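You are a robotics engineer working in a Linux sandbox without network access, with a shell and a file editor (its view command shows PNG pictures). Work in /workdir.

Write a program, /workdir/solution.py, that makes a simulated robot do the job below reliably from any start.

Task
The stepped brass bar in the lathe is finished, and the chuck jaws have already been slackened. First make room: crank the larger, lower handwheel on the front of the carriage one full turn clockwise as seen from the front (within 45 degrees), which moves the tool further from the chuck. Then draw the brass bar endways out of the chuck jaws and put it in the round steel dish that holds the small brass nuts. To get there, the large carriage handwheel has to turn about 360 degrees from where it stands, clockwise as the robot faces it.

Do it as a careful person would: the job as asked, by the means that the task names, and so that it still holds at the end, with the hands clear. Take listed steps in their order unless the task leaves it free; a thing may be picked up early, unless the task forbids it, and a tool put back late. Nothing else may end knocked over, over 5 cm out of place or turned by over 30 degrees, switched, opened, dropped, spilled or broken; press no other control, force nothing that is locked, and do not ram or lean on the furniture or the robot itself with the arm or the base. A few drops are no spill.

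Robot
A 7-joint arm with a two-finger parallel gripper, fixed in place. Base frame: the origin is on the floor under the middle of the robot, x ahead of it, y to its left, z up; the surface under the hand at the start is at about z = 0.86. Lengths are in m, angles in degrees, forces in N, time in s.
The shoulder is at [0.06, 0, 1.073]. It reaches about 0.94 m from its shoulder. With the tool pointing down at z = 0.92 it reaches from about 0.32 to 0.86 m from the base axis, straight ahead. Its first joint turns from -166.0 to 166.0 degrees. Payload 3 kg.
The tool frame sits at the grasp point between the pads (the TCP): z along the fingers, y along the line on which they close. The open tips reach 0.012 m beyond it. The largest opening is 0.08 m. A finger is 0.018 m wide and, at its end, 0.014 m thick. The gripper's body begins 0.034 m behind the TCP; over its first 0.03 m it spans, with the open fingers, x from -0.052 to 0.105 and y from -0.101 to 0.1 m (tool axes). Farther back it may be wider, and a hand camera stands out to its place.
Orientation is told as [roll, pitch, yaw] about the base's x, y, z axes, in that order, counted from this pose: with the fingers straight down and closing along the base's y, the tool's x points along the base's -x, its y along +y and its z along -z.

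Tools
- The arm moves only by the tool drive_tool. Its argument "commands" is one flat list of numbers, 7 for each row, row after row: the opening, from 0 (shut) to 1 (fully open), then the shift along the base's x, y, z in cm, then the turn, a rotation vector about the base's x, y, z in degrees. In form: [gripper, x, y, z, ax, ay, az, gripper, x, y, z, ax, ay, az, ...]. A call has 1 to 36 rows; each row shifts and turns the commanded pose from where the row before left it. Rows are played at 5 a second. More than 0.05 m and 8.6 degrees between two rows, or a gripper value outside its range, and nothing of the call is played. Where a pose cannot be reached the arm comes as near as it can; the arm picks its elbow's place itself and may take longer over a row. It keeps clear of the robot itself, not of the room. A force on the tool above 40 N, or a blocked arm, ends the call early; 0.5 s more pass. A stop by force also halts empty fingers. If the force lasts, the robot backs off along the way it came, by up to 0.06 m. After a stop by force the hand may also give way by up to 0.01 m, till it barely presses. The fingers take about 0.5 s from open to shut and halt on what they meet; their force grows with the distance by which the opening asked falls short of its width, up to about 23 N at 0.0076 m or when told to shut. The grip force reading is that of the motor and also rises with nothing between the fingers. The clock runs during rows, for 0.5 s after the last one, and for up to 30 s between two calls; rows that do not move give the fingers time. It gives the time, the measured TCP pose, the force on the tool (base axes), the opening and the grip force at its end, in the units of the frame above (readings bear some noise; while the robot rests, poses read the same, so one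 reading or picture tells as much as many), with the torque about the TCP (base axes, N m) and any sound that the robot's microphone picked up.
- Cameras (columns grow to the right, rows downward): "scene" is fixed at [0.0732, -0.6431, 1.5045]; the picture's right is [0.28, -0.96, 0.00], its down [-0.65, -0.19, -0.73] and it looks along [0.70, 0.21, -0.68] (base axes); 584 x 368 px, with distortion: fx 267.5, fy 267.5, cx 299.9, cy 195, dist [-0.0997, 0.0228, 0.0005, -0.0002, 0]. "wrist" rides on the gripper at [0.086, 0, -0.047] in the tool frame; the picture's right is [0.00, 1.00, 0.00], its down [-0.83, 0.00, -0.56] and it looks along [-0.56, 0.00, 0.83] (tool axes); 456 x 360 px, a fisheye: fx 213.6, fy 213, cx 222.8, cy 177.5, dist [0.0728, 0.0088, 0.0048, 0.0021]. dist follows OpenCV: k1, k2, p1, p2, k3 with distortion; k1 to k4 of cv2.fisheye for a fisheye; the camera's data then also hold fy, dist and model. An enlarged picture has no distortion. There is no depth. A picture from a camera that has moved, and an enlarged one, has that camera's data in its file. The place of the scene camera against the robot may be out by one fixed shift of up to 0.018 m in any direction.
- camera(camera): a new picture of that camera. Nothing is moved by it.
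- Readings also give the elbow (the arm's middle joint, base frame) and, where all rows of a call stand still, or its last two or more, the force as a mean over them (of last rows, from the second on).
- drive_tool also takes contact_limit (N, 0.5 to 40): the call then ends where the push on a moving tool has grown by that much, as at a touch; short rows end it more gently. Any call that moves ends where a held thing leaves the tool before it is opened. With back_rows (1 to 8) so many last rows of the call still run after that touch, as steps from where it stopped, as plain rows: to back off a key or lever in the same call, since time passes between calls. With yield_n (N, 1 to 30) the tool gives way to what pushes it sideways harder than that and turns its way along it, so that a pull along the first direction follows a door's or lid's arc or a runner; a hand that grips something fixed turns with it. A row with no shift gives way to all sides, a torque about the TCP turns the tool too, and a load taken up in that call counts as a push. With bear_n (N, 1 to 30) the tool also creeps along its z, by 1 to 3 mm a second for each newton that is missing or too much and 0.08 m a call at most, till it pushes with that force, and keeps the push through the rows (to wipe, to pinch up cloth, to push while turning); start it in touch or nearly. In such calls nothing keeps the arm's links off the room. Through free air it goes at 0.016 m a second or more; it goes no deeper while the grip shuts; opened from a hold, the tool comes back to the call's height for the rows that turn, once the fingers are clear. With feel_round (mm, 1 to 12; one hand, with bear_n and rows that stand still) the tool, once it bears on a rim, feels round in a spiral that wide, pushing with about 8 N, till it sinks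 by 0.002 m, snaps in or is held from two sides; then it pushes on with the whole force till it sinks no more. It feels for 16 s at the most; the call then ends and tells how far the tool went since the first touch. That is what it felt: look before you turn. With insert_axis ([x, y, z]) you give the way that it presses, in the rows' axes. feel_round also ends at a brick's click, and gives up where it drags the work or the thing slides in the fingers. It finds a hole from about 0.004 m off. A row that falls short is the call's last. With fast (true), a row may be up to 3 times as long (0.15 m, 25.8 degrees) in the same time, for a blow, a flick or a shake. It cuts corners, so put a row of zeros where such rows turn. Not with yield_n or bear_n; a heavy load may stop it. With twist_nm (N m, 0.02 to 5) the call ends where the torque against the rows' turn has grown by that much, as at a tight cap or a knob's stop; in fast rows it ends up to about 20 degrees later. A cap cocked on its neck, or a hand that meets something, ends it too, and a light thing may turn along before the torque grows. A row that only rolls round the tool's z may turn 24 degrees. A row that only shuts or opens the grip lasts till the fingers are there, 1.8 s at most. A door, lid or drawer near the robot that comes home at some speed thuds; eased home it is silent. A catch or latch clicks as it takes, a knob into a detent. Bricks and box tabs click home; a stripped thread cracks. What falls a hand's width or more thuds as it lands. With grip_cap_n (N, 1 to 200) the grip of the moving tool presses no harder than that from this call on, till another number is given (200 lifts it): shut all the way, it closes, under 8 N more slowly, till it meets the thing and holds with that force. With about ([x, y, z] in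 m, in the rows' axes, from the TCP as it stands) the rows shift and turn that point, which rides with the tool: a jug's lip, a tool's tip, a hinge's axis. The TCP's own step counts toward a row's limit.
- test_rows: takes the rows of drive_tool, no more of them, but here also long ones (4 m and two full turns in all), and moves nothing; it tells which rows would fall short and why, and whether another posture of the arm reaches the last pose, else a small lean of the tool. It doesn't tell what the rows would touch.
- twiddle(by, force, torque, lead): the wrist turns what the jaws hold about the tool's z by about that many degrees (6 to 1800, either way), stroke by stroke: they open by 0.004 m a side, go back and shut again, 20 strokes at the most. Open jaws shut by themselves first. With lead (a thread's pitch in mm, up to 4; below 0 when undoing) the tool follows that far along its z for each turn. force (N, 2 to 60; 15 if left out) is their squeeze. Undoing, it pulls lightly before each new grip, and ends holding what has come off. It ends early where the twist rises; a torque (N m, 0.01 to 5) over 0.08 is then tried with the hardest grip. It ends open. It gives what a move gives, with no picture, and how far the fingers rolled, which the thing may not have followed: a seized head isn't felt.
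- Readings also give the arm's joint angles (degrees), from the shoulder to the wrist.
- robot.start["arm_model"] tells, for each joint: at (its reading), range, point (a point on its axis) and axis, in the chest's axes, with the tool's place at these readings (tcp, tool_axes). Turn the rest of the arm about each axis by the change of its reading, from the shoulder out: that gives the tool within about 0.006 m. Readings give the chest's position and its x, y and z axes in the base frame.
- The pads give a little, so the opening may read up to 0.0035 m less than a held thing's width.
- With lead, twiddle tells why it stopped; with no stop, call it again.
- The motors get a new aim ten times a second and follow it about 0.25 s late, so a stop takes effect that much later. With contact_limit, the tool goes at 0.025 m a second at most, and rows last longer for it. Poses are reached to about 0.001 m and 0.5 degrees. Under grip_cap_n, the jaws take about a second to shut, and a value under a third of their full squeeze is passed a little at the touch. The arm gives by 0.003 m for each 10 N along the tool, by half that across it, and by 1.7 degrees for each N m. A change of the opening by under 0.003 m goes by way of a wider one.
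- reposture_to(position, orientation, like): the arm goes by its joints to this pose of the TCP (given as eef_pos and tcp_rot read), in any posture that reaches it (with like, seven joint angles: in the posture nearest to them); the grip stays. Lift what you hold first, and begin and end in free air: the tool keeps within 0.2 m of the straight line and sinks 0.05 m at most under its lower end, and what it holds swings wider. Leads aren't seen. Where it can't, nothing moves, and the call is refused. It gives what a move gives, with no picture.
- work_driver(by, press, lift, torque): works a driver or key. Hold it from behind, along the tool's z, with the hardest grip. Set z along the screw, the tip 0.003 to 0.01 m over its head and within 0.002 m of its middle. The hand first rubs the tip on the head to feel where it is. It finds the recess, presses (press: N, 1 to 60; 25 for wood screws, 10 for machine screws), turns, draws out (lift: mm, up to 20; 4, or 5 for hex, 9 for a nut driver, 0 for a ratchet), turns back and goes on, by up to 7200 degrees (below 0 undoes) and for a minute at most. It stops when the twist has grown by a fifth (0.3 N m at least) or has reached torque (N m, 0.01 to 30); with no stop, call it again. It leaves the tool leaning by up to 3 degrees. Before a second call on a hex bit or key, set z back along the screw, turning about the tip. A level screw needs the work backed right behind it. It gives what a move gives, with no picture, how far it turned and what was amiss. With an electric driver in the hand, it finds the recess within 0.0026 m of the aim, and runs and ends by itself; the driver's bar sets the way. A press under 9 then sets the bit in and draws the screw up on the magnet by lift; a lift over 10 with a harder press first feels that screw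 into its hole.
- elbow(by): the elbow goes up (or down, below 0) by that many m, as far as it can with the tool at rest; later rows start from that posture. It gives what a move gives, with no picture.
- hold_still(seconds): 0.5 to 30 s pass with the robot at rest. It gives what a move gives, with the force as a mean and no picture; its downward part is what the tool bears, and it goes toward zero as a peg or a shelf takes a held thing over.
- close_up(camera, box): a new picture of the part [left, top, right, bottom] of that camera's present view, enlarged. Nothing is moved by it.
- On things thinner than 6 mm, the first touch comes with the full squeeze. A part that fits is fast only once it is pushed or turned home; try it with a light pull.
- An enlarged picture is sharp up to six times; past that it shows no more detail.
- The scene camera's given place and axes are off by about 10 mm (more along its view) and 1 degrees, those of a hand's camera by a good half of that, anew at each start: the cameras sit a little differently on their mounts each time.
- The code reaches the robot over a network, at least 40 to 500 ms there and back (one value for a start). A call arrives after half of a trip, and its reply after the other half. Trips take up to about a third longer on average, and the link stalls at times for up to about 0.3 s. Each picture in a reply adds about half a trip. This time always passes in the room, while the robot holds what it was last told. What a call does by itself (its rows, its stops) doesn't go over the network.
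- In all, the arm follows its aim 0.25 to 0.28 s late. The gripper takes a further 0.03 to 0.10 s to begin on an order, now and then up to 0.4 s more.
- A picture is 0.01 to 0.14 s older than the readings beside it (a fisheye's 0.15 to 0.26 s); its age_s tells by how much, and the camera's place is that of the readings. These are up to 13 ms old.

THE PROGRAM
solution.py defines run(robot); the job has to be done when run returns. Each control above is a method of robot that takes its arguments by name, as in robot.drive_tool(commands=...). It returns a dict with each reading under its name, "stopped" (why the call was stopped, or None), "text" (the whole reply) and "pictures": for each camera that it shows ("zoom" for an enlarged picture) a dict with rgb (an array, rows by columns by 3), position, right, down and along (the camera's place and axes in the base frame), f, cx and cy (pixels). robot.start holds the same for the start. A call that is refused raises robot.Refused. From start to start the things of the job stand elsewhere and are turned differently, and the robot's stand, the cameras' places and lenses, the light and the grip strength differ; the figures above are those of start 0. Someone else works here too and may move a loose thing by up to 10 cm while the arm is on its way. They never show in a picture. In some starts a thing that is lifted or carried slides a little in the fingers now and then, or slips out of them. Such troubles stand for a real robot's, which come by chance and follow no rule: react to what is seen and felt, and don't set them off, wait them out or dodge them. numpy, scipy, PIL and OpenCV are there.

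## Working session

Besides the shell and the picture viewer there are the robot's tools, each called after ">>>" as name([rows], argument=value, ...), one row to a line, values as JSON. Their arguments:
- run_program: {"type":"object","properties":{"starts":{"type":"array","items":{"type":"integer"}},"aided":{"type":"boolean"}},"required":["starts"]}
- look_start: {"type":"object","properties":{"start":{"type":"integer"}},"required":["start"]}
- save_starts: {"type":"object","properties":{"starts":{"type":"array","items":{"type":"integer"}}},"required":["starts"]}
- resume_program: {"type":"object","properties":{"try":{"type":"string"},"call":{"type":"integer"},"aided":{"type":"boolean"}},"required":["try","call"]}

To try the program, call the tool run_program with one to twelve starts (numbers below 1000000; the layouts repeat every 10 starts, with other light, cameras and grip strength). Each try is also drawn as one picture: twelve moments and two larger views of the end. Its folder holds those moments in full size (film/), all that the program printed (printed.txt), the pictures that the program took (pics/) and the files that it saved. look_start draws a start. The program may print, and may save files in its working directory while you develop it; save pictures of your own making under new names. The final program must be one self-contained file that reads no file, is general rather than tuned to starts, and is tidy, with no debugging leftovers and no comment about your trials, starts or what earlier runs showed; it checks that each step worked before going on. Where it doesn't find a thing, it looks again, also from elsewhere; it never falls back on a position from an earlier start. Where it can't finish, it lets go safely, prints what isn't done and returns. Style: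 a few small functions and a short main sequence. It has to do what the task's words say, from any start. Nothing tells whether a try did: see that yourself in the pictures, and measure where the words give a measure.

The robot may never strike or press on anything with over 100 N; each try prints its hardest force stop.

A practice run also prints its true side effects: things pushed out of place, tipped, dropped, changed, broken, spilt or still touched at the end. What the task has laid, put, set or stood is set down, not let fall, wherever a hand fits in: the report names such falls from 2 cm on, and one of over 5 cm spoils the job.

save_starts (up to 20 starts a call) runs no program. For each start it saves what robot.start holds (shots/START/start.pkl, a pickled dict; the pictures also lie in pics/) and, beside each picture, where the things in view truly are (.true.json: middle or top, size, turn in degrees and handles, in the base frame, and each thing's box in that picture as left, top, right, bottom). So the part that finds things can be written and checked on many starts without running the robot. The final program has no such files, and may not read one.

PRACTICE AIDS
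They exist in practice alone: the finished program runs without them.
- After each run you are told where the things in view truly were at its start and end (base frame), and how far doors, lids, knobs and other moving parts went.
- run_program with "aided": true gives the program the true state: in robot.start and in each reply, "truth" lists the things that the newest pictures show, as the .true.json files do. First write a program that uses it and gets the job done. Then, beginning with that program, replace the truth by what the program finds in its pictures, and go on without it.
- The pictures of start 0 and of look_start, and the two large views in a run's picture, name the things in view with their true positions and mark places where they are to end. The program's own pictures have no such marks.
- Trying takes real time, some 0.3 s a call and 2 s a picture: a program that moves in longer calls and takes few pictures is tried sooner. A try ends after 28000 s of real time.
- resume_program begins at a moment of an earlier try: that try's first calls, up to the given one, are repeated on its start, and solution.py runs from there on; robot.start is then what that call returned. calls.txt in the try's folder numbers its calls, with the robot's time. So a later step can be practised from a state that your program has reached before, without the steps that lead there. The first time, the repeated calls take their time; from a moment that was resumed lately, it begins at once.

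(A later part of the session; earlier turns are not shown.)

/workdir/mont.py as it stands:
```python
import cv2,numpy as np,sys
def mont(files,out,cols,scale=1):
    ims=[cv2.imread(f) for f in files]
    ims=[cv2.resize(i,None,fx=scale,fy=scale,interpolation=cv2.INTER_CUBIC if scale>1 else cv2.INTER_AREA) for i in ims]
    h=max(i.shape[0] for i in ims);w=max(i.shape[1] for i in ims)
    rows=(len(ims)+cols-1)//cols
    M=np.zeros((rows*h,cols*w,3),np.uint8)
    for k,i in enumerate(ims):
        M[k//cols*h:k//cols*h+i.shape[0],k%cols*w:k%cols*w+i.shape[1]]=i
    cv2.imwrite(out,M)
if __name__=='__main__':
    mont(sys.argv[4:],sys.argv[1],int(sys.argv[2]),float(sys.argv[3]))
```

View /workdir/m_final.png

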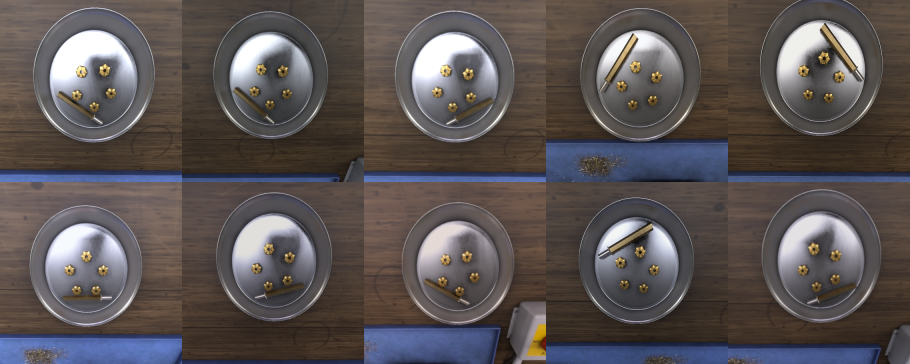

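>>> run_program(starts=[1370,20481,7752,310943,58614,999125,4406,123457,86028,654329,2713,40096])

```text
start 1370: the program ran to its end; ended at 224 s after 123 calls; force stops 0; side effects: none; picture: runs/031_start1370/film.png
truly, at the start (base frame, m): large carriage handwheel middle [0.676, 0.196, 0.92], turned to 1890.0 degrees (shut 0.0, open 360.0); stepped brass bar middle [0.627, 0.447, 1.051], turned 45.0 degrees; steel parts dish middle [0.32, 0.204, 0.881], turned -168.0 degrees; tool post lever middle [0.709, 0.242, 1.101], turned to 0.0 degrees (shut 0.0, open 90.0); cross slide handwheel middle [0.662, 0.161, 0.998], turned to 0.0 degrees (shut 0.0, open 360.0); swarf-covered tool holder middle [0.705, 0.3, 1.073], turned -45.0 degrees; top slide middle [0.739, 0.246, 1.038], slid to -0.0 (shut -0.008, open 0.03); small top slide handwheel middle [0.817, 0.167, 1.033], turned to 0.0 degrees (shut 0.0, open 360.0)
truly, at the end (base frame, m): large carriage handwheel middle [0.69, 0.182, 0.92], turned to 2251.7 degrees (shut 0.0, open 360.0); stepped brass bar middle [0.297, 0.177, 0.878], turned 51.0 degrees; steel parts dish middle [0.32, 0.204, 0.881], turned -168.0 degrees; spare union nut middle [0.337, 0.223, 0.878], turned -99.0 degrees; spare union nut middle [0.343, 0.193, 0.878], turned -122.0 degrees; spare union nut middle [0.306, 0.226, 0.878], turned -76.0 degrees; spare union nut middle [0.317, 0.178, 0.878], turned -145.0 degrees; spare union nut middle [0.294, 0.198, 0.878], turned -168.0 degrees; direction switch middle [0.429, 0.451, 0.985], turned to 45.0 degrees (shut -45.0, open 45.0); red stop button middle [0.427, 0.453, 0.932], slid to -0.0 (shut 0.0, open 0.005); speed dial middle [0.375, 0.505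, 0.987], turned to 40.0 degrees (shut -120.0, open 120.0); chuck jaw middle [0.61, 0.433, 1.045], slid to 0.001 (shut -0.001, open 0.009); cross slide handwheel middle [0.676, 0.147, 0.998], turned to 0.2 degrees (shut 0.0, open 360.0); lathe chuck middle [0.599, 0.475, 1.052], turned to 0.1 degrees (shut 0.0, open 360.0); chuck jaw middle [0.63, 0.453, 1.075], slid to 0.001 (shut -0.001, open 0.009); swarf-covered tool holder middle [0.719, 0.285, 1.073], turned -45.0 degrees
truly, parts that move: large carriage handwheel turns from 0 (shut) to 360 (open) degrees: 1890 at the start, 1890 to 2251.7 on the way, 2251.7 at the end; tool post lever turns from 0 (shut) to 90 (open) degrees: 0 at the start, 0 to 0 on the way, 0 at the end; cross slide handwheel turns from 0 (shut) to 360 (open) degrees: 0 at the start, 0 to 0.2 on the way, 0.2 at the end; top slide slides from -8 (shut) to 30 (open) mm: -0 at the start, -0 to -0 on the way, -0 at the end; small top slide handwheel turns from 0 (shut) to 360 (open) degrees: 0 at the start, 0 to 0 on the way, 0 at the end; direction switch turns from -45 (shut) to 45 (open) degrees: 45 at the start, 45 to 45 on the way, 45 at the end; chuck jaw slides from -1 (shut) to 9 (open) mm: 0.8 at the start, 0.8 to 1 on the way, 1 at the end; lathe chuck turns from 0 (shut) to 360 (open) degrees: -0 at the start, -0 to 0.1 on the way, 0.1 at the end

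start 20481: the program ran to its end; ended at 212 s after 123 calls; force stops 0; side effects: none; picture: runs/031_start20481/film.png
truly, at the start (base frame, m): large carriage handwheel middle [0.64, 0.231, 0.92], turned to 1890.0 degrees (shut 0.0, open 360.0); stepped brass bar middle [0.592, 0.483, 1.051], turned 45.0 degrees; steel parts dish middle [0.163, 0.33, 0.881], turned 40.0 degrees; black rubber mat middle [0.47, 0.613, 1.127], turned -45.0 degrees; speed dial middle [0.34, 0.541, 0.987], turned to 40.0 degrees (shut -120.0, open 120.0); direction switch middle [0.394, 0.486, 0.985], turned to 45.0 degrees (shut -45.0, open 45.0); lathe chuck middle [0.564, 0.511, 1.052], turned to -0.0 degrees (shut 0.0, open 360.0); chuck jaw middle [0.594, 0.488, 1.075], slid to 0.0008 (shut -0.001, open 0.009); chuck jaw middle [0.574, 0.469, 1.045], slid to 0.0008 (shut -0.001, open 0.009); red stop button middle [0.392, 0.488, 0.932], slid to -0.0 (shut 0.0, open 0.005); green start button middle [0.336, 0.546, 0.932], slid to -0.0 (shut 0.0, open 0.005); belt door middle [0.37, 0.711, 1.015], turned to 0.0 degrees (shut 0.0, open 88.0); red isolator switch middle [0.139, 0.625, 0.93], turned to 90.0 degrees (shut 0.0, open 90.0)
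truly, at the end (base frame, m): large carriage handwheel middle [0.654, 0.217, 0.92], turned to 2252.1 degrees (shut 0.0, open 360.0); stepped brass bar middle [0.174, 0.371, 0.878], turned -102.0 degrees; steel parts dish middle [0.163, 0.33, 0.881], turned 40.0 degrees; spare union nut middle [0.183, 0.347, 0.878], turned 40.0 degrees; spare union nut middle [0.154, 0.354, 0.878], turned 63.0 degrees; spare union nut middle [0.186, 0.317, 0.878], turned 132.0 degrees; spare union nut middle [0.137, 0.328, 0.878], turned 86.0 degrees; spare union nut middle [0.157, 0.305, 0.878], turned 109.0 degrees; speed dial middle [0.34, 0.541, 0.987], turned to 40.0 degrees (shut -120.0, open 120.0); direction switch middle [0.394, 0.486, 0.985], turned to 45.0 degrees (shut -45.0, open 45.0); green start button middle [0.336, 0.546, 0.932], slid to -0.0 (shut 0.0, open 0.005); red stop button middle [0.392, 0.488, 0.932], slid to -0.0 (shut 0.0, open 0.005); red isolator switch middle [0.139, 0.625, 0.93], turned to 90.0 degrees (shut 0.0, open 90.0); black rubber mat middle [0.47, 0.613, 1.127], turned -45.0 degrees; belt door middle [0.37, 0.711, 1.015], turned to 0.0 degrees (shut 0.0, open 88.0); chuck jaw middle [0.574, 0.469, 1.045], slid to 0.0008 (shut -0.001, open 0.009)
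truly, parts that move: large carriage handwheel turns from 0 (shut) to 360 (open) degrees: 1890 at the start, 1889.8 to 2252.1 on the way, 2252.1 at the end; speed dial turns from -120 (shut) to 120 (open) degrees: 40 at the start, 40 to 40 on the way, 40 at the end; direction switch turns from -45 (shut) to 45 (open) degrees: 45 at the start, 45 to 45 on the way, 45 at the end; lathe chuck turns from 0 (shut) to 360 (open) degrees: -0 at the start, -0 to -0 on the way, 0 at the end; chuck jaw slides from -1 (shut) to 9 (open) mm: 0.8 at the start, 0.8 to 0.8 on the way, 0.8 at the end; red stop button slides from 0 (shut) to 5 (open) mm: -0 at the start, -0 to -0 on the way, -0 at the end; green start button slides from 0 (shut) to 5 (open) mm: -0 at the start, -0 to -0 on the way, -0 at the end; belt door turns from 0 (shut) to 88 (open) degrees: 0 at the start, 0 to 0 on the way, 0 at the end

start 7752: the program ran to its end; ended at 216 s after 153 calls; force stops 0; side effects: none; picture: runs/031_start7752/film.png
truly, at the start (base frame, m): large carriage handwheel middle [0.64, 0.231, 0.92], turned to 1890.0 degrees (shut 0.0, open 360.0); stepped brass bar middle [0.592, 0.483, 1.051], turned 45.0 degrees; steel parts dish middle [0.296, 0.218, 0.881], turned -35.0 degrees; direction switch middle [0.394, 0.486, 0.985], turned to 45.0 degrees (shut -45.0, open 45.0); speed dial middle [0.34, 0.541, 0.987], turned to 40.0 degrees (shut -120.0, open 120.0); black rubber mat middle [0.47, 0.613, 1.127], turned -45.0 degrees; red stop button middle [0.392, 0.488, 0.932], slid to -0.0 (shut 0.0, open 0.005); green start button middle [0.336, 0.546, 0.932], slid to -0.0 (shut 0.0, open 0.005); spare union nut middle [0.287, 0.242, 0.878], turned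 11.0 degrees; chuck jaw middle [0.574, 0.469, 1.045], slid to 0.0008 (shut -0.001, open 0.009); spare union nut middle [0.316, 0.233, 0.878], turned -12.0 degrees; lathe chuck middle [0.564, 0.511, 1.052], turned to -0.0 degrees (shut 0.0, open 360.0); spare union nut middle [0.27, 0.217, 0.878], turned 34.0 degrees; chuck jaw middle [0.594, 0.488, 1.075], slid to 0.0008 (shut -0.001, open 0.009); spare union nut middle [0.317, 0.203, 0.878], turned -35.0 degrees; spare union nut middle [0.288, 0.193, 0.878], turned 57.0 degrees
truly, at the end (base frame, m): large carriage handwheel middle [0.654, 0.217, 0.92], turned to 2252.7 degrees (shut 0.0, open 360.0); stepped brass bar middle [0.281, 0.176, 0.887], turned 100.0 degrees; steel parts dish middle [0.296, 0.201, 0.881], turned -54.0 degrees; spare union nut middle [0.321, 0.21, 0.878], turned -31.0 degrees; spare union nut middle [0.296, 0.227, 0.878], turned -8.0 degrees; spare union nut middle [0.311, 0.181, 0.878], turned -54.0 degrees; spare union nut middle [0.272, 0.209, 0.878], turned 15.0 degrees; spare union nut middle [0.281, 0.18, 0.878], turned 38.0 degrees; direction switch middle [0.394, 0.486, 0.985], turned to 45.0 degrees (shut -45.0, open 45.0); cross slide handwheel middle [0.64, 0.183, 0.998], turned to 0.2 degrees (shut 0.0, open 360.0); green start button middle [0.336, 0.546, 0.932], slid to -0.0 (shut 0.0, open 0.005); chuck jaw middle [0.574, 0.469, 1.045], slid to 0.0008 (shut -0.001, open 0.009); swarf-covered tool holder middle [0.684, 0.321, 1.073], turned -45.0 degrees; lathe chuck middle [0.564, 0.511, 1.052], turned to -0.0 degrees (shut 0.0, open 360.0); tool post lever middle [0.688, 0.264, 1.101], turned to 0.0 degrees (shut 0.0, open 90.0); chuck jaw middle [0.594, 0.488, 1.075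], slid to 0.0008 (shut -0.001, open 0.009)
truly, parts that move: large carriage handwheel turns from 0 (shut) to 360 (open) degrees: 1890 at the start, 1890 to 2252.7 on the way, 2252.7 at the end; direction switch turns from -45 (shut) to 45 (open) degrees: 45 at the start, 45 to 45 on the way, 45 at the end; speed dial turns from -120 (shut) to 120 (open) degrees: 40 at the start, 40 to 40 on the way, 40 at the end; red stop button slides from 0 (shut) to 5 (open) mm: -0 at the start, -0 to -0 on the way, -0 at the end; green start button slides from 0 (shut) to 5 (open) mm: -0 at the start, -0 to -0 on the way, -0 at the end; chuck jaw slides from -1 (shut) to 9 (open) mm: 0.8 at the start, 0.8 to 0.8 on the way, 0.8 at the end; lathe chuck turns from 0 (shut) to 360 (open) degrees: -0 at the start, -0 to -0 on the way, -0 at the end; tool post lever turns from 0 (shut) to 90 (open) degrees: 0 at the start, 0 to 0 on the way, 0 at the end

start 310943: the program ran to its end; ended at 206 s after 123 calls; force stops 0; side effects: none; picture: runs/031_start310943/film.png
truly, at the start (base frame, m): large carriage handwheel middle [0.616, -0.289, 0.92], turned to 1890.0 degrees (shut 0.0, open 360.0); stepped brass bar middle [0.76, -0.077, 1.051], turned 0.0 degrees; steel parts dish middle [0.448, 0.032, 0.881], turned -24.0 degrees; speed dial middle [0.623, 0.142, 0.987], turned to 40.0 degrees (shut -120.0, open 120.0); black rubber mat middle [0.766, 0.101, 1.127], turned -90.0 degrees; direction switch middle [0.622, 0.065, 0.985], turned to 45.0 degrees (shut -45.0, open 45.0); green start button middle [0.624, 0.148, 0.932], slid to -0.0 (shut 0.0, open 0.005); red isolator switch middle [0.54, 0.344, 0.93], turned to 90.0 degrees (shut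 0.0, open 90.0); belt door middle [0.764, 0.241, 1.015], turned to 0.0 degrees (shut 0.0, open 88.0); red stop button middle [0.623, 0.068, 0.932], slid to -0.0 (shut 0.0, open 0.005); spare union nut middle [0.465, 0.051, 0.878], turned -1.0 degrees; spare union nut middle [0.435, 0.054, 0.878], turned 22.0 degrees; lathe chuck middle [0.759, -0.038, 1.052], turned to -0.0 degrees (shut 0.0, open 360.0); spare union nut middle [0.472, 0.021, 0.878], turned -24.0 degrees; spare union nut middle [0.423, 0.026, 0.878], turned 45.0 degrees; chuck jaw middle [0.738, -0.075, 1.045], slid to 0.0008 (shut -0.001, open 0.009)
truly, at the end (base frame, m): large carriage handwheel middle [0.616, -0.309, 0.92], turned to 2253.0 degrees (shut 0.0, open 360.0); stepped brass bar middle [0.49, 0.042, 0.878], turned 14.0 degrees; steel parts dish middle [0.448, 0.032, 0.881], turned -24.0 degrees; direction switch middle [0.622, 0.065, 0.985], turned to 45.0 degrees (shut -45.0, open 45.0); spare union nut middle [0.472, 0.021, 0.878], turned -24.0 degrees; spare union nut middle [0.466, 0.051, 0.878], turned -1.0 degrees; red stop button middle [0.623, 0.068, 0.932], slid to -0.0 (shut 0.0, open 0.005); spare union nut middle [0.446, 0.006, 0.878], turned 68.0 degrees; spare union nut middle [0.435, 0.054, 0.878], turned 22.0 degrees; speed dial middle [0.623, 0.142, 0.987], turned to 40.0 degrees (shut -120.0, open 120.0); spare union nut middle [0.423, 0.026, 0.878], turned 45.0 degrees; green start button middle [0.624, 0.148, 0.932], slid to -0.0 (shut 0.0, open 0.005); chuck jaw middle [0.738, -0.075, 1.045], slid to 0.0008 (shut -0.001, open 0.009); lathe chuck middle [0.759, -0.038, 1.052], turned to -0.0 degrees (shut 0.0, open 360.0); chuck jaw middle [0.765, -0.075, 1.075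], slid to 0.0008 (shut -0.001, open 0.009); black rubber mat middle [0.766, 0.101, 1.127], turned -90.0 degrees
truly, parts that move: large carriage handwheel turns from 0 (shut) to 360 (open) degrees: 1890 at the start, 1889.6 to 2253 on the way, 2253 at the end; speed dial turns from -120 (shut) to 120 (open) degrees: 40 at the start, 40 to 40 on the way, 40 at the end; direction switch turns from -45 (shut) to 45 (open) degrees: 45 at the start, 45 to 45 on the way, 45 at the end; green start button slides from 0 (shut) to 5 (open) mm: -0 at the start, -0 to -0 on the way, -0 at the end; red isolator switch turns from 0 (shut) to 90 (open) degrees: 90 at the start, 90 to 90 on the way, 90 at the end; belt door turns from 0 (shut) to 88 (open) degrees: 0 at the start, 0 to 0 on the way, 0 at the end; red stop button slides from 0 (shut) to 5 (open) mm: -0 at the start, -0 to -0 on the way, -0 at the end; lathe chuck turns from 0 (shut) to 360 (open) degrees: -0 at the start, -0 to -0 on the way, -0 at the end

start 58614: the program ran to its end; ended at 197 s after 126 calls; force stops 0; side effects: none; picture: runs/031_start58614/film.png
truly, at the start (base frame, m): large carriage handwheel middle [0.569, 0.302, 0.92], turned to 1890.0 degrees (shut 0.0, open 360.0); steel parts dish middle [0.243, 0.255, 0.881], turned -143.0 degrees; direction switch middle [0.323, 0.557, 0.985], turned to 45.0 degrees (shut -45.0, open 45.0); speed dial middle [0.269, 0.611, 0.987], turned to 40.0 degrees (shut -120.0, open 120.0); black rubber mat middle [0.4, 0.684, 1.127], turned -45.0 degrees; spare union nut middle [0.25, 0.28, 0.878], turned -74.0 degrees; spare union nut middle [0.221, 0.27, 0.878], turned -51.0 degrees; chuck jaw middle [0.504, 0.539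, 1.045], slid to 0.0008 (shut -0.001, open 0.009); red stop button middle [0.321, 0.559, 0.932], slid to -0.0 (shut 0.0, open 0.005); spare union nut middle [0.269, 0.256, 0.878], turned -97.0 degrees; spare union nut middle [0.222, 0.24, 0.878], turned -143.0 degrees; chuck jaw middle [0.523, 0.559, 1.075], slid to 0.0008 (shut -0.001, open 0.009); lathe chuck middle [0.493, 0.581, 1.052], turned to -0.0 degrees (shut 0.0, open 360.0); spare union nut middle [0.251, 0.231, 0.878], turned -120.0 degrees; tool post lever middle [0.603, 0.349, 1.101], turned to 0.0 degrees (shut 0.0, open 90.0); green start button middle [0.266, 0.616, 0.932], slid to -0.0 (shut 0.0, open 0.005)
truly, at the end (base frame, m): large carriage handwheel middle [0.584, 0.288, 0.92], turned to 2252.3 degrees (shut 0.0, open 360.0); stepped brass bar middle [0.276, 0.279, 0.878], turned 36.0 degrees; steel parts dish middle [0.243, 0.255, 0.881], turned -143.0 degrees; spare union nut middle [0.25, 0.28, 0.878], turned -74.0 degrees; spare union nut middle [0.269, 0.256, 0.878], turned -97.0 degrees; spare union nut middle [0.221, 0.27, 0.878], turned -51.0 degrees; spare union nut middle [0.251, 0.231, 0.878], turned -120.0 degrees; spare union nut middle [0.222, 0.24, 0.878], turned -143.0 degrees; direction switch middle [0.323, 0.557, 0.985], turned to 45.0 degrees (shut -45.0, open 45.0); cross slide handwheel middle [0.57, 0.253, 0.998], turned to 0.2 degrees (shut 0.0, open 360.0); speed dial middle [0.269, 0.611, 0.987], turned to 40.0 degrees (shut -120.0, open 120.0); chuck jaw middle [0.504, 0.539, 1.045], slid to 0.0008 (shut -0.001, open 0.009); swarf-covered tool holder middle [0.613, 0.391, 1.073], turned -45.0 degrees; tool post lever middle [0.617, 0.334, 1.101], turned to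 0.0 degrees (shut 0.0, open 90.0); green start button middle [0.266, 0.616, 0.932], slid to -0.0 (shut 0.0, open 0.005); lathe chuck middle [0.493, 0.581, 1.052], turned to 0.0 degrees (shut 0.0, open 360.0)
truly, parts that move: large carriage handwheel turns from 0 (shut) to 360 (open) degrees: 1890 at the start, 1890 to 2252.3 on the way, 2252.3 at the end; direction switch turns from -45 (shut) to 45 (open) degrees: 45 at the start, 45 to 45 on the way, 45 at the end; speed dial turns from -120 (shut) to 120 (open) degrees: 40 at the start, 40 to 40 on the way, 40 at the end; chuck jaw slides from -1 (shut) to 9 (open) mm: 0.8 at the start, 0.8 to 0.8 on the way, 0.8 at the end; red stop button slides from 0 (shut) to 5 (open) mm: -0 at the start, -0 to -0 on the way, -0 at the end; lathe chuck turns from 0 (shut) to 360 (open) degrees: -0 at the start, -0 to -0 on the way, 0 at the end; tool post lever turns from 0 (shut) to 90 (open) degrees: 0 at the start, 0 to 0 on the way, 0 at the end; green start button slides from 0 (shut) to 5 (open) mm: -0 at the start, -0 to -0 on the way, -0 at the end

start 999125: the program ran to its end; ended at 173 s after 126 calls; force stops 0; side effects: none; picture: runs/031_start999125/film.png
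truly, at the start (base frame, m): large carriage handwheel middle [0.569, 0.302, 0.92], turned to 1890.0 degrees (shut 0.0, open 360.0); stepped brass bar middle [0.521, 0.553, 1.051], turned 45.0 degrees; steel parts dish middle [0.193, 0.404, 0.881], turned -136.0 degrees; cross slide handwheel middle [0.555, 0.268, 0.998], turned to 0.0 degrees (shut 0.0, open 360.0); tool post lever middle [0.603, 0.349, 1.101], turned to 0.0 degrees (shut 0.0, open 90.0); small top slide handwheel middle [0.711, 0.273, 1.033], turned to 0.0 degrees (shut 0.0, open 360.0); top slide middle [0.633, 0.352, 1.038], slid to -0.0 (shut -0.008, open 0.03); feed lever middle [0.633, 0.243, 0.93], turned to 0.0 degrees (shut 0.0, open 50.0); tailstock clamp lever middle [0.808, 0.193, 1.043], turned to 0.0 degrees (shut 0.0, open 60.0); swarf-covered tool holder middle [0.599, 0.406, 1.073], turned -45.0 degrees; cross slide middle [0.648, 0.357, 1.004], slid to 0.0 (shut -0.02, open 0.012); tailstock quill middle [0.761, 0.314, 1.052], slid to 0.0 (shut 0.0, open 0.036); lathe carriage middle [0.675, 0.37, 0.967], slid to 0.105 (shut -0.024, open 0.13); tailstock middle [0.84, 0.239, 1.002], slid to -0.04 (shut -0.04, open 0.14); tailstock handwheel middle [0.894, 0.181, 1.054], turned to 0.0 degrees (shut 0.0, open 360.0)
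truly, at the end (base frame, m): large carriage handwheel middle [0.584, 0.288, 0.92], turned to 2252.6 degrees (shut 0.0, open 360.0); stepped brass bar middle [0.218, 0.432, 0.878], turned 46.0 degrees; steel parts dish middle [0.193, 0.404, 0.881], turned -135.0 degrees; direction switch middle [0.323, 0.557, 0.985], turned to 45.0 degrees (shut -45.0, open 45.0); spare union nut middle [0.197, 0.429, 0.878], turned -66.0 degrees; spare union nut middle [0.219, 0.408, 0.878], turned -89.0 degrees; spare union nut middle [0.17, 0.415, 0.878], turned -43.0 degrees; spare union nut middle [0.205, 0.381, 0.878], turned -112.0 degrees; spare union nut middle [0.174, 0.386, 0.878], turned -135.0 degrees; speed dial middle [0.269, 0.611, 0.987], turned to 40.0 degrees (shut -120.0, open 120.0); red stop button middle [0.321, 0.559, 0.932], slid to -0.0 (shut 0.0, open 0.005); green start button middle [0.266, 0.616, 0.932], slid to -0.0 (shut 0.0, open 0.005); chuck jaw middle [0.504, 0.539, 1.045], slid to 0.0008 (shut -0.001, open 0.009); lathe chuck middle [0.493, 0.581, 1.052], turned to 0.0 degrees (shut 0.0, open 360.0); black rubber mat middle [0.4, 0.684, 1.127], turned -45.0 degrees; red isolator switch middle [0.068, 0.696, 0.93], turned to 90.0 degrees (shut 0.0, open 90.0)
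truly, parts that move: large carriage handwheel turns from 0 (shut) to 360 (open) degrees: 1890 at the start, 1890 to 2252.6 on the way, 2252.6 at the end; cross slide handwheel turns from 0 (shut) to 360 (open) degrees: 0 at the start, 0 to 0.2 on the way, 0.2 at the end; tool post lever turns from 0 (shut) to 90 (open) degrees: 0 at the start, 0 to 0 on the way, 0 at the end; small top slide handwheel turns from 0 (shut) to 360 (open) degrees: 0 at the start, 0 to 0 on the way, -0 at the end; top slide slides from -8 (shut) to 30 (open) mm: -0 at the start, -0 to -0 on the way, -0 at the end; feed lever turns from 0 (shut) to 50 (open) degrees: 0 at the start, 0 to 0.1 on the way, 0.1 at the end; tailstock clamp lever turns from 0 (shut) to 60 (open) degrees: 0 at the start, 0 to 0 on the way, 0 at the end; cross slide slides from -20 (shut) to 12 (open) mm: 0 at the start, 0 to 0 on the way, 0 at the end

start 4406: the program ran to its end; ended at 175 s after 123 calls; force stops 0; side effects: none; picture: runs/031_start4406/film.png
truly, at the start (base frame, m): large carriage handwheel middle [0.666, -0.289, 0.92], turned to 1890.0 degrees (shut 0.0, open 360.0); stepped brass bar middle [0.81, -0.077, 1.051], turned 0.0 degrees; steel parts dish middle [0.385, 0.002, 0.881], turned -20.0 degrees; cross slide handwheel middle [0.632, -0.304, 0.998], turned to 0.0 degrees (shut 0.0, open 360.0)
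truly, at the end (base frame, m): large carriage handwheel middle [0.666, -0.31, 0.92], turned to 2255.6 degrees (shut 0.0, open 360.0); stepped brass bar middle [0.385, 0.041, 0.878], turned -176.0 degrees; steel parts dish middle [0.385, 0.002, 0.881], turned -20.0 degrees; spare union nut middle [0.409, -0.007, 0.878], turned -20.0 degrees; spare union nut middle [0.401, 0.022, 0.878], turned 3.0 degrees; spare union nut middle [0.384, -0.024, 0.878], turned 72.0 degrees; spare union nut middle [0.37, 0.023, 0.878], turned 26.0 degrees; spare union nut middle [0.36, -0.005, 0.878], turned 49.0 degrees; direction switch middle [0.672, 0.065, 0.985], turned to 45.0 degrees (shut -45.0, open 45.0); red stop button middle [0.673, 0.068, 0.932], slid to -0.0 (shut 0.0, open 0.005); speed dial middle [0.673, 0.142, 0.987], turned to 40.0 degrees (shut -120.0, open 120.0); green start button middle [0.674, 0.148, 0.932], slid to -0.0 (shut 0.0, open 0.005); chuck jaw middle [0.787, -0.075, 1.045], slid to 0.0009 (shut -0.001, open 0.009); lathe chuck middle [0.809, -0.038, 1.052], turned to 0.0 degrees (shut 0.0, open 360.0); cross slide handwheel middle [0.632, -0.324, 0.998], turned to 0.2 degrees (shut 0.0, open 360.0); chuck jaw middle [0.816, -0.075, 1.075], slid to 0.0009 (shut -0.001, open 0.009)
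truly, parts that move: large carriage handwheel turns from 0 (shut) to 360 (open) degrees: 1890 at the start, 1886.7 to 2255.6 on the way, 2255.6 at the end; cross slide handwheel turns from 0 (shut) to 360 (open) degrees: 0 at the start, 0 to 0.2 on the way, 0.2 at the end; direction switch turns from -45 (shut) to 45 (open) degrees: 45 at the start, 45 to 45 on the way, 45 at the end; tool post lever turns from 0 (shut) to 90 (open) degrees: 0 at the start, 0 to 0 on the way, 0 at the end; chuck jaw slides from -1 (shut) to 9 (open) mm: 0.8 at the start, 0.8 to 0.9 on the way, 0.9 at the end; lathe chuck turns from 0 (shut) to 360 (open) degrees: -0 at the start, -0 to -0 on the way, 0 at the end; red stop button slides from 0 (shut) to 5 (open) mm: -0 at the start, -0 to -0 on the way, -0 at the end; speed dial turns from -120 (shut) to 120 (open) degrees: 40 at the start, 40 to 40 on the way, 40 at the end

start 123457: the program ran to its end; ended at 170 s after 123 calls; force stops 0; side effects: none; picture: runs/031_start123457/film.png
truly, at the start (base frame, m): large carriage handwheel middle [0.676, 0.196, 0.92], turned to 1890.0 degrees (shut 0.0, open 360.0); stepped brass bar middle [0.627, 0.447, 1.051], turned 45.0 degrees; steel parts dish middle [0.215, 0.412, 0.881], turned -165.0 degrees; speed dial middle [0.375, 0.505, 0.987], turned to 40.0 degrees (shut -120.0, open 120.0); direction switch middle [0.429, 0.451, 0.985], turned to 45.0 degrees (shut -45.0, open 45.0); spare union nut middle [0.214, 0.386, 0.878], turned -142.0 degrees; spare union nut middle [0.239, 0.403, 0.878], turned -119.0 degrees; spare union nut middle [0.19, 0.405, 0.878], turned -165.0 degrees; spare union nut middle [0.231, 0.432, 0.878], turned -96.0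 degrees; green start button middle [0.372, 0.51, 0.932], slid to -0.0 (shut 0.0, open 0.005); spare union nut middle [0.2, 0.433, 0.878], turned -73.0 degrees; black rubber mat middle [0.506, 0.578, 1.127], turned -45.0 degrees; red stop button middle [0.427, 0.453, 0.932], slid to -0.0 (shut 0.0, open 0.005); red isolator switch middle [0.174, 0.59, 0.93], turned to 90.0 degrees (shut 0.0, open 90.0); belt door middle [0.405, 0.676, 1.015], turned to 0.0 degrees (shut 0.0, open 88.0); lathe chuck middle [0.599, 0.475, 1.052], turned to -0.0 degrees (shut 0.0, open 360.0)
truly, at the end (base frame, m): large carriage handwheel middle [0.69, 0.182, 0.92], turned to 2252.3 degrees (shut 0.0, open 360.0); stepped brass bar middle [0.214, 0.452, 0.878], turned 89.0 degrees; steel parts dish middle [0.215, 0.412, 0.881], turned -165.0 degrees; speed dial middle [0.375, 0.505, 0.987], turned to 40.0 degrees (shut -120.0, open 120.0); spare union nut middle [0.231, 0.432, 0.878], turned -96.0 degrees; spare union nut middle [0.239, 0.403, 0.878], turned -119.0 degrees; spare union nut middle [0.2, 0.433, 0.878], turned -73.0 degrees; spare union nut middle [0.214, 0.386, 0.878], turned -142.0 degrees; spare union nut middle [0.19, 0.405, 0.878], turned -165.0 degrees; green start button middle [0.372, 0.51, 0.932], slid to -0.0 (shut 0.0, open 0.005); direction switch middle [0.429, 0.451, 0.985], turned to 45.0 degrees (shut -45.0, open 45.0); red isolator switch middle [0.174, 0.59, 0.93], turned to 90.0 degrees (shut 0.0, open 90.0); red stop button middle [0.427, 0.453, 0.932], slid to -0.0 (shut 0.0, open 0.005); belt door middle [0.405, 0.676, 1.015], turned to 0.0 degrees (shut 0.0, open 88.0); black rubber mat middle [0.506, 0.578, 1.127], turned -45.0 degrees; chuck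 key middle [0.084, 0.663, 0.866], turned 137.0 degrees
truly, parts that move: large carriage handwheel turns from 0 (shut) to 360 (open) degrees: 1890 at the start, 1885.7 to 2252.3 on the way, 2252.3 at the end; speed dial turns from -120 (shut) to 120 (open) degrees: 40 at the start, 40 to 40 on the way, 40 at the end; direction switch turns from -45 (shut) to 45 (open) degrees: 45 at the start, 45 to 45 on the way, 45 at the end; green start button slides from 0 (shut) to 5 (open) mm: -0 at the start, -0 to -0 on the way, -0 at the end; red stop button slides from 0 (shut) to 5 (open) mm: -0 at the start, -0 to -0 on the way, -0 at the end; red isolator switch turns from 0 (shut) to 90 (open) degrees: 90 at the start, 90 to 90 on the way, 90 at the end; belt door turns from 0 (shut) to 88 (open) degrees: 0 at the start, 0 to 0 on the way, 0 at the end; lathe chuck turns from 0 (shut) to 360 (open) degrees: -0 at the start, -0 to -0 on the way, -0 at the end

start 86028: the program ran to its end; ended at 205 s after 126 calls; force stops 0; side effects: none; picture: runs/031_start86028/film.png
truly, at the start (base frame, m): large carriage handwheel middle [0.428, 0.514, 0.92], turned to 1890.0 degrees (shut 0.0, open 360.0); stepped brass bar middle [0.379, 0.766, 1.051], turned 45.0 degrees; steel parts dish middle [0.15, 0.481, 0.881], turned 69.0 degrees; cross slide handwheel middle [0.414, 0.48, 0.998], turned to 0.0 degrees (shut 0.0, open 360.0); tool post lever middle [0.461, 0.561, 1.101], turned to 0.0 degrees (shut 0.0, open 90.0); top slide middle [0.491, 0.565, 1.038], slid to -0.0 (shut -0.008, open 0.03); swarf-covered tool holder middle [0.458, 0.618, 1.073], turned -45.0 degrees; small top slide handwheel middle [0.569, 0.486, 1.033],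 turned to 0.0 degrees (shut 0.0, open 360.0); feed lever middle [0.492, 0.455, 0.93], turned to 0.0 degrees (shut 0.0, open 50.0); spare union nut middle [0.157, 0.456, 0.878], turned 138.0 degrees; spare union nut middle [0.176, 0.48, 0.878], turned 161.0 degrees; cross slide middle [0.506, 0.569, 1.004], slid to 0.0 (shut -0.02, open 0.012); spare union nut middle [0.128, 0.466, 0.878], turned 115.0 degrees; spare union nut middle [0.159, 0.505, 0.878], turned 69.0 degrees; spare union nut middle [0.13, 0.497, 0.878], turned 92.0 degrees; tailstock quill middle [0.62, 0.526, 1.052], slid to 0.0 (shut 0.0, open 0.036)
truly, at the end (base frame, m): large carriage handwheel middle [0.442, 0.5, 0.92], turned to 2254.3 degrees (shut 0.0, open 360.0); stepped brass bar middle [0.146, 0.517, 0.878], turned -78.0 degrees; steel parts dish middle [0.15, 0.481, 0.881], turned 69.0 degrees; spare union nut middle [0.159, 0.505, 0.878], turned 69.0 degrees; spare union nut middle [0.176, 0.48, 0.878], turned 161.0 degrees; spare union nut middle [0.13, 0.497, 0.878], turned 92.0 degrees; spare union nut middle [0.157, 0.456, 0.878], turned 138.0 degrees; spare union nut middle [0.128, 0.466, 0.878], turned 115.0 degrees; cross slide handwheel middle [0.428, 0.465, 0.998], turned to 0.2 degrees (shut 0.0, open 360.0); red stop button middle [0.18, 0.771, 0.932], slid to -0.0 (shut 0.0, open 0.005); chuck jaw middle [0.362, 0.752, 1.045], slid to 0.0008 (shut -0.001, open 0.009); swarf-covered tool holder middle [0.472, 0.603, 1.073], turned -45.0 degrees; tool post lever middle [0.476, 0.546, 1.101], turned to 0.0 degrees (shut 0.0, open 90.0); speed dial middle [0.128, 0.824, 0.987], turned to 40.0 degrees (shut -120.0, open 120.0); lathe chuck middle [0.351, 0.793, 1.052],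 turned to 0.0 degrees (shut 0.0, open 360.0); chuck jaw middle [0.382, 0.771, 1.075], slid to 0.0008 (shut -0.001, open 0.009)
truly, parts that move: large carriage handwheel turns from 0 (shut) to 360 (open) degrees: 1890 at the start, 1890 to 2254.3 on the way, 2254.3 at the end; cross slide handwheel turns from 0 (shut) to 360 (open) degrees: 0 at the start, 0 to 0.2 on the way, 0.2 at the end; tool post lever turns from 0 (shut) to 90 (open) degrees: 0 at the start, 0 to 0 on the way, 0 at the end; top slide slides from -8 (shut) to 30 (open) mm: -0 at the start, -0 to -0 on the way, -0 at the end; small top slide handwheel turns from 0 (shut) to 360 (open) degrees: 0 at the start, 0 to 0 on the way, 0 at the end; feed lever turns from 0 (shut) to 50 (open) degrees: 0 at the start, 0 to 0.1 on the way, 0.1 at the end; cross slide slides from -20 (shut) to 12 (open) mm: 0 at the start, 0 to 0 on the way, 0 at the end; tailstock quill slides from 0 (shut) to 36 (open) mm: 0 at the start, 0 to 0 on the way, 0 at the end

start 654329: the program ran to its end; ended at 172 s after 123 calls; force stops 0; side effects: none; picture: runs/031_start654329/film.png
truly, at the start (base frame, m): large carriage handwheel middle [0.373, -0.64, 0.92], turned to 1890.0 degrees (shut 0.0, open 360.0); stepped brass bar middle [0.624, -0.591, 1.051], turned -45.0 degrees; steel parts dish middle [0.519, -0.172, 0.881], turned 12.0 degrees; direction switch middle [0.628, -0.394, 0.985], turned to 45.0 degrees (shut -45.0, open 45.0); spare union nut middle [0.495, -0.162, 0.878], turned 58.0 degrees; speed dial middle [0.682, -0.34, 0.987], turned to 40.0 degrees (shut -120.0, open 120.0); red stop button middle [0.63, -0.392, 0.932], slid to -0.0 (shut 0.0, open 0.005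); tool post lever middle [0.419, -0.673, 1.101], turned to 0.0 degrees (shut 0.0, open 90.0); cross slide handwheel middle [0.338, -0.626, 0.998], turned to 0.0 degrees (shut 0.0, open 360.0); chuck jaw middle [0.61, -0.574, 1.045], slid to 0.0008 (shut -0.001, open 0.009); chuck jaw middle [0.63, -0.594, 1.075], slid to 0.0008 (shut -0.001, open 0.009); black rubber mat middle [0.755, -0.47, 1.127], turned -135.0 degrees; swarf-covered tool holder middle [0.476, -0.67, 1.073], turned -135.0 degrees; lathe chuck middle [0.652, -0.563, 1.052], turned to -0.0 degrees (shut 0.0, open 360.0); green start button middle [0.687, -0.336, 0.932], slid to -0.0 (shut 0.0, open 0.005)
truly, at the end (base frame, m): large carriage handwheel middle [0.359, -0.655, 0.92], turned to 2255.0 degrees (shut 0.0, open 360.0); stepped brass bar middle [0.514, -0.212, 0.878], turned -176.0 degrees; steel parts dish middle [0.519, -0.172, 0.881], turned 12.0 degrees; spare union nut middle [0.532, -0.195, 0.878], turned 104.0 degrees; spare union nut middle [0.544, -0.167, 0.878], turned 12.0 degrees; spare union nut middle [0.502, -0.192, 0.878], turned 81.0 degrees; spare union nut middle [0.522, -0.147, 0.878], turned 35.0 degrees; spare union nut middle [0.495, -0.162, 0.878], turned 58.0 degrees; speed dial middle [0.682, -0.34, 0.987], turned to 40.0 degrees (shut -120.0, open 120.0); direction switch middle [0.628, -0.394, 0.985], turned to 45.0 degrees (shut -45.0, open 45.0); green start button middle [0.687, -0.336, 0.932], slid to -0.0 (shut 0.0, open 0.005); red stop button middle [0.63, -0.392, 0.932], slid to -0.0 (shut 0.0, open 0.005); red isolator switch middle [0.767, -0.138, 0.93], turned to 90.0 degrees (shut 0.0, open 90.0); black rubber mat middle [0.755, -0.47, 1.127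], turned -135.0 degrees; belt door middle [0.853, -0.369, 1.015], turned to 0.0 degrees (shut 0.0, open 88.0); lathe chuck middle [0.652, -0.563, 1.052], turned to -0.0 degrees (shut 0.0, open 360.0)
truly, parts that move: large carriage handwheel turns from 0 (shut) to 360 (open) degrees: 1890 at the start, 1890 to 2255 on the way, 2255 at the end; direction switch turns from -45 (shut) to 45 (open) degrees: 45 at the start, 45 to 45 on the way, 45 at the end; speed dial turns from -120 (shut) to 120 (open) degrees: 40 at the start, 40 to 40 on the way, 40 at the end; red stop button slides from 0 (shut) to 5 (open) mm: -0 at the start, -0 to -0 on the way, -0 at the end; tool post lever turns from 0 (shut) to 90 (open) degrees: 0 at the start, 0 to 0 on the way, 0 at the end; cross slide handwheel turns from 0 (shut) to 360 (open) degrees: 0 at the start, 0 to 0.2 on the way, 0.2 at the end; chuck jaw slides from -1 (shut) to 9 (open) mm: 0.8 at the start, 0.8 to 0.8 on the way, 0.8 at the end; lathe chuck turns from 0 (shut) to 360 (open) degrees: -0 at the start, -0 to -0 on the way, -0 at the end

start 2713: the program ran to its end; ended at 189 s after 123 calls; force stops 0; side effects: none; picture: runs/031_start2713/film.png
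truly, at the start (base frame, m): large carriage handwheel middle [0.616, -0.289, 0.92], turned to 1890.0 degrees (shut 0.0, open 360.0); stepped brass bar middle [0.76, -0.077, 1.051], turned 0.0 degrees; steel parts dish middle [0.448, 0.032, 0.881], turned -24.0 degrees; tool post lever middle [0.673, -0.28, 1.101], turned to 0.0 degrees (shut 0.0, open 90.0); cross slide handwheel middle [0.582, -0.304, 0.998], turned to 0.0 degrees (shut 0.0, open 360.0); swarf-covered tool holder middle [0.71, -0.237, 1.073], turned -90.0 degrees; direction switch middle [0.622, 0.065, 0.985], turned to 45.0 degrees (shut -45.0, open 45.0); chuck jaw middle [0.738, -0.075, 1.045], slid to 0.0008 (shut -0.001, open 0.009); chuck jaw middle [0.765, -0.075, 1.075], slid to 0.0008 (shut -0.001, open 0.009); lathe chuck middle [0.759, -0.038, 1.052], turned to -0.0 degrees (shut 0.0, open 360.0); spare union nut middle [0.446, 0.006, 0.878], turned 68.0 degrees; top slide middle [0.697, -0.298, 1.038], slid to -0.0 (shut -0.008, open 0.03); spare union nut middle [0.472, 0.021, 0.878], turned -24.0 degrees; spare union nut middle [0.423, 0.026, 0.878], turned 45.0 degrees; speed dial middle [0.623, 0.142, 0.987], turned to 40.0 degrees (shut -120.0, open 120.0); black rubber mat middle [0.766, 0.101, 1.127], turned -90.0 degrees
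truly, at the end (base frame, m): large carriage handwheel middle [0.616, -0.309, 0.92], turned to 2250.5 degrees (shut 0.0, open 360.0); stepped brass bar middle [0.467, -0.005, 0.878], turned 118.0 degrees; steel parts dish middle [0.448, 0.032, 0.881], turned -24.0 degrees; direction switch middle [0.622, 0.065, 0.985], turned to 45.0 degrees (shut -45.0, open 45.0); spare union nut middle [0.472, 0.021, 0.878], turned -24.0 degrees; spare union nut middle [0.465, 0.051, 0.878], turned -1.0 degrees; spare union nut middle [0.446, 0.006, 0.878], turned 68.0 degrees; spare union nut middle [0.435, 0.054, 0.878], turned 22.0 degrees; spare union nut middle [0.423, 0.026, 0.878], turned 45.0 degrees; red stop button middle [0.623, 0.068, 0.932], slid to -0.0 (shut 0.0, open 0.005); speed dial middle [0.623, 0.142, 0.987], turned to 40.0 degrees (shut -120.0, open 120.0); green start button middle [0.624, 0.148, 0.932], slid to -0.0 (shut 0.0, open 0.005); chuck jaw middle [0.738, -0.075, 1.045], slid to 0.0008 (shut -0.001, open 0.009); lathe chuck middle [0.759, -0.038, 1.052], turned to 0.0 degrees (shut 0.0, open 360.0); black rubber mat middle [0.766, 0.101, 1.127], turned -90.0 degrees; chuck jaw middle [0.765, -0.075, 1.075], slid to 0.0008 (shut -0.001, open 0.009)
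truly, parts that move: large carriage handwheel turns from 0 (shut) to 360 (open) degrees: 1890 at the start, 1889.6 to 2250.5 on the way, 2250.5 at the end; tool post lever turns from 0 (shut) to 90 (open) degrees: 0 at the start, 0 to 0 on the way, 0 at the end; cross slide handwheel turns from 0 (shut) to 360 (open) degrees: 0 at the start, 0 to 0.2 on the way, 0.2 at the end; direction switch turns from -45 (shut) to 45 (open) degrees: 45 at the start, 45 to 45 on the way, 45 at the end; chuck jaw slides from -1 (shut) to 9 (open) mm: 0.8 at the start, 0.8 to 0.8 on the way, 0.8 at the end; lathe chuck turns from 0 (shut) to 360 (open) degrees: -0 at the start, -0 to -0 on the way, 0 at the end; top slide slides from -8 (shut) to 30 (open) mm: -0 at the start, -0 to -0 on the way, -0 at the end; speed dial turns from -120 (shut) to 120 (open) degrees: 40 at the start, 40 to 40 on the way, 40 at the end

start 40096: the program ran to its end; ended at 184 s after 123 calls; force stops 0; side effects: none; picture: runs/031_start40096/film.png
truly, at the start (base frame, m): large carriage handwheel middle [0.666, -0.289, 0.92], turned to 1890.0 degrees (shut 0.0, open 360.0); stepped brass bar middle [0.81, -0.077, 1.051], turned 0.0 degrees; steel parts dish middle [0.385, 0.002, 0.881], turned -20.0 degrees; spare union nut middle [0.401, 0.022, 0.878], turned 3.0 degrees; spare union nut middle [0.37, 0.023, 0.878], turned 26.0 degrees; spare union nut middle [0.409, -0.007, 0.878], turned -20.0 degrees; spare union nut middle [0.36, -0.005, 0.878], turned 49.0 degrees; direction switch middle [0.672, 0.065, 0.985], turned to 45.0 degrees (shut -45.0, open 45.0); speed dial middle [0.673, 0.142, 0.987], turned to 40.0 degrees (shut -120.0, open 120.0); spare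 union nut middle [0.384, -0.024, 0.878], turned 72.0 degrees; red stop button middle [0.673, 0.068, 0.932], slid to -0.0 (shut 0.0, open 0.005); green start button middle [0.674, 0.148, 0.932], slid to -0.0 (shut 0.0, open 0.005); black rubber mat middle [0.816, 0.101, 1.127], turned -90.0 degrees; red isolator switch middle [0.59, 0.344, 0.93], turned to 90.0 degrees (shut 0.0, open 90.0)
truly, at the end (base frame, m): large carriage handwheel middle [0.666, -0.309, 0.92], turned to 2249.9 degrees (shut 0.0, open 360.0); stepped brass bar middle [0.426, 0.009, 0.878], turned 13.0 degrees; steel parts dish middle [0.385, 0.002, 0.881], turned -20.0 degrees; spare union nut middle [0.409, -0.007, 0.878], turned -20.0 degrees; spare union nut middle [0.401, 0.022, 0.878], turned 3.0 degrees; spare union nut middle [0.384, -0.024, 0.878], turned 72.0 degrees; spare union nut middle [0.37, 0.023, 0.878], turned 26.0 degrees; spare union nut middle [0.36, -0.005, 0.878], turned 49.0 degrees; direction switch middle [0.672, 0.065, 0.985], turned to 45.0 degrees (shut -45.0, open 45.0); red stop button middle [0.673, 0.068, 0.932], slid to -0.0 (shut 0.0, open 0.005); speed dial middle [0.673, 0.142, 0.987], turned to 40.0 degrees (shut -120.0, open 120.0); green start button middle [0.674, 0.148, 0.932], slid to -0.0 (shut 0.0, open 0.005); chuck jaw middle [0.788, -0.075, 1.045], slid to 0.0008 (shut -0.001, open 0.009); lathe chuck middle [0.809, -0.038, 1.052], turned to -0.0 degrees (shut 0.0, open 360.0); cross slide handwheel middle [0.632, -0.324, 0.998], turned to 0.2 degrees (shut 0.0, open 360.0); chuck jaw middle [0.815, -0.075, 1.075], slid to 0.0008 (shut -0.001, open 0.009)
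truly, parts that move: large carriage handwheel turns from 0 (shut) to 360 (open) degrees: 1890 at the start, 1884.3 to 2249.9 on the way, 2249.9 at the end; direction switch turns from -45 (shut) to 45 (open) degrees: 45 at the start, 45 to 45 on the way, 45 at the end; speed dial turns from -120 (shut) to 120 (open) degrees: 40 at the start, 40 to 40 on the way, 40 at the end; red stop button slides from 0 (shut) to 5 (open) mm: -0 at the start, -0 to -0 on the way, -0 at the end; green start button slides from 0 (shut) to 5 (open) mm: -0 at the start, -0 to -0 on the way, -0 at the end; red isolator switch turns from 0 (shut) to 90 (open) degrees: 90 at the start, 90 to 90 on the way, 90 at the end; tool post lever turns from 0 (shut) to 90 (open) degrees: 0 at the start, 0 to 0 on the way, 0 at the end; chuck jaw slides from -1 (shut) to 9 (open) mm: 0.8 at the start, 0.8 to 0.8 on the way, 0.8 at the end
```

```bash
cd /workdir && cat runs/031_start7752/printed.txt; sed -n '95,170p' runs/031_start7752/calls.txt | cut -c1-220; ls runs/031_start7752/pics | grep png
```

```text
95 143.8 s drive_tool
96 145.5 s drive_tool
97 146.6 s drive_tool
98 147.4 s drive_tool
99 150.7 s drive_tool
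100 151.8 s drive_tool
101 153.9 s drive_tool
102 157.0 s drive_tool
103 158.2 s hold_still
104 158.3 s camera
105 161.2 s drive_tool
106 162.4 s hold_still
107 162.6 s close_up
108 163.0 s test_rows
109 164.5 s drive_tool
110 165.6 s hold_still
111 165.8 s close_up
112 167.9 s drive_tool
113 168.8 s drive_tool
114 169.7 s drive_tool
115 171.3 s drive_tool
116 172.2 s drive_tool
117 173.7 s drive_tool
118 174.9 s hold_still
119 175.1 s camera
120 177.7 s drive_tool
121 178.9 s hold_still
122 179.1 s close_up
123 179.4 s test_rows
124 180.9 s drive_tool
125 182.1 s hold_still
126 182.3 s close_up
127 184.4 s drive_tool
128 185.3 s drive_tool
129 186.2 s drive_tool
130 187.9 s drive_tool
131 188.8 s drive_tool
132 190.3 s drive_tool
133 191.5 s hold_still
134 191.7 s camera
135 193.9 s drive_tool
136 195.1 s hold_still
137 195.3 s close_up
138 195.6 s test_rows
139 197.3 s drive_tool
140 198.5 s hold_still
141 198.7 s close_up
142 201.5 s drive_tool
143 202.6 s drive_tool
144 204.3 s drive_tool
145 205.7 s drive_tool
146 207.4 s drive_tool
147 208.3 s drive_tool
148 210.0 s drive_tool
149 211.2 s hold_still
150 211.3 s camera
151 214.0 s drive_tool
152 215.2 s hold_still
153 215.3 s close_up
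000_scene.png
000_wrist.png
004_zoom.png
008_zoom.png
012_zoom.png
015_zoom.png
022_zoom.png
025_zoom.png
095_zoom.png
098_zoom.png
106_zoom.png
109_zoom.png
128_wrist.png
132_zoom.png
136_zoom.png
145_wrist.png
148_zoom.png
153_zoom.png
162_wrist.png
165_zoom.png
169_zoom.png
179_wrist.png
183_zoom.png
```

View /workdir/runs/031_start7752/film.png

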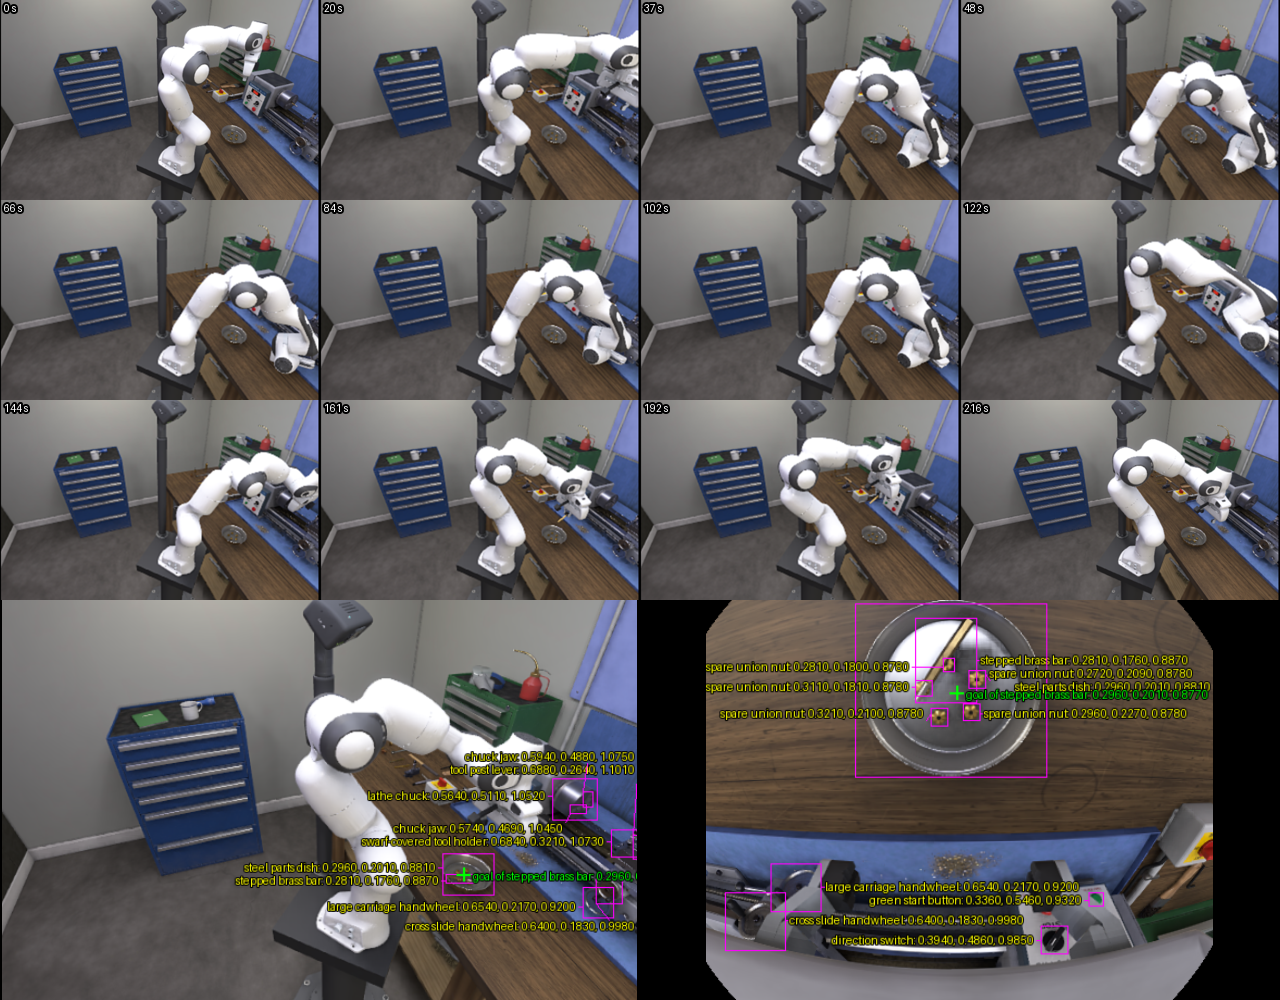

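```bash
cd /workdir && P=runs/031_start7752/pics; Q=runs/030_start52/pics; ls $Q | grep png | tail -6; python3 mont.py m1.png 4 0.7 $P/106_zoom.png $P/109_zoom.png $P/128_wrist.png $P/132_zoom.png $P/136_zoom.png $P/145_wrist.png $P/148_zoom.png $P/153_zoom.png $P/162_wrist.png $P/165_zoom.png $P/169_zoom.png $P/183_zoom.png
```

```text
113_zoom.png
132_wrist.png
135_zoom.png
140_zoom.png
150_wrist.png
153_zoom.png
```

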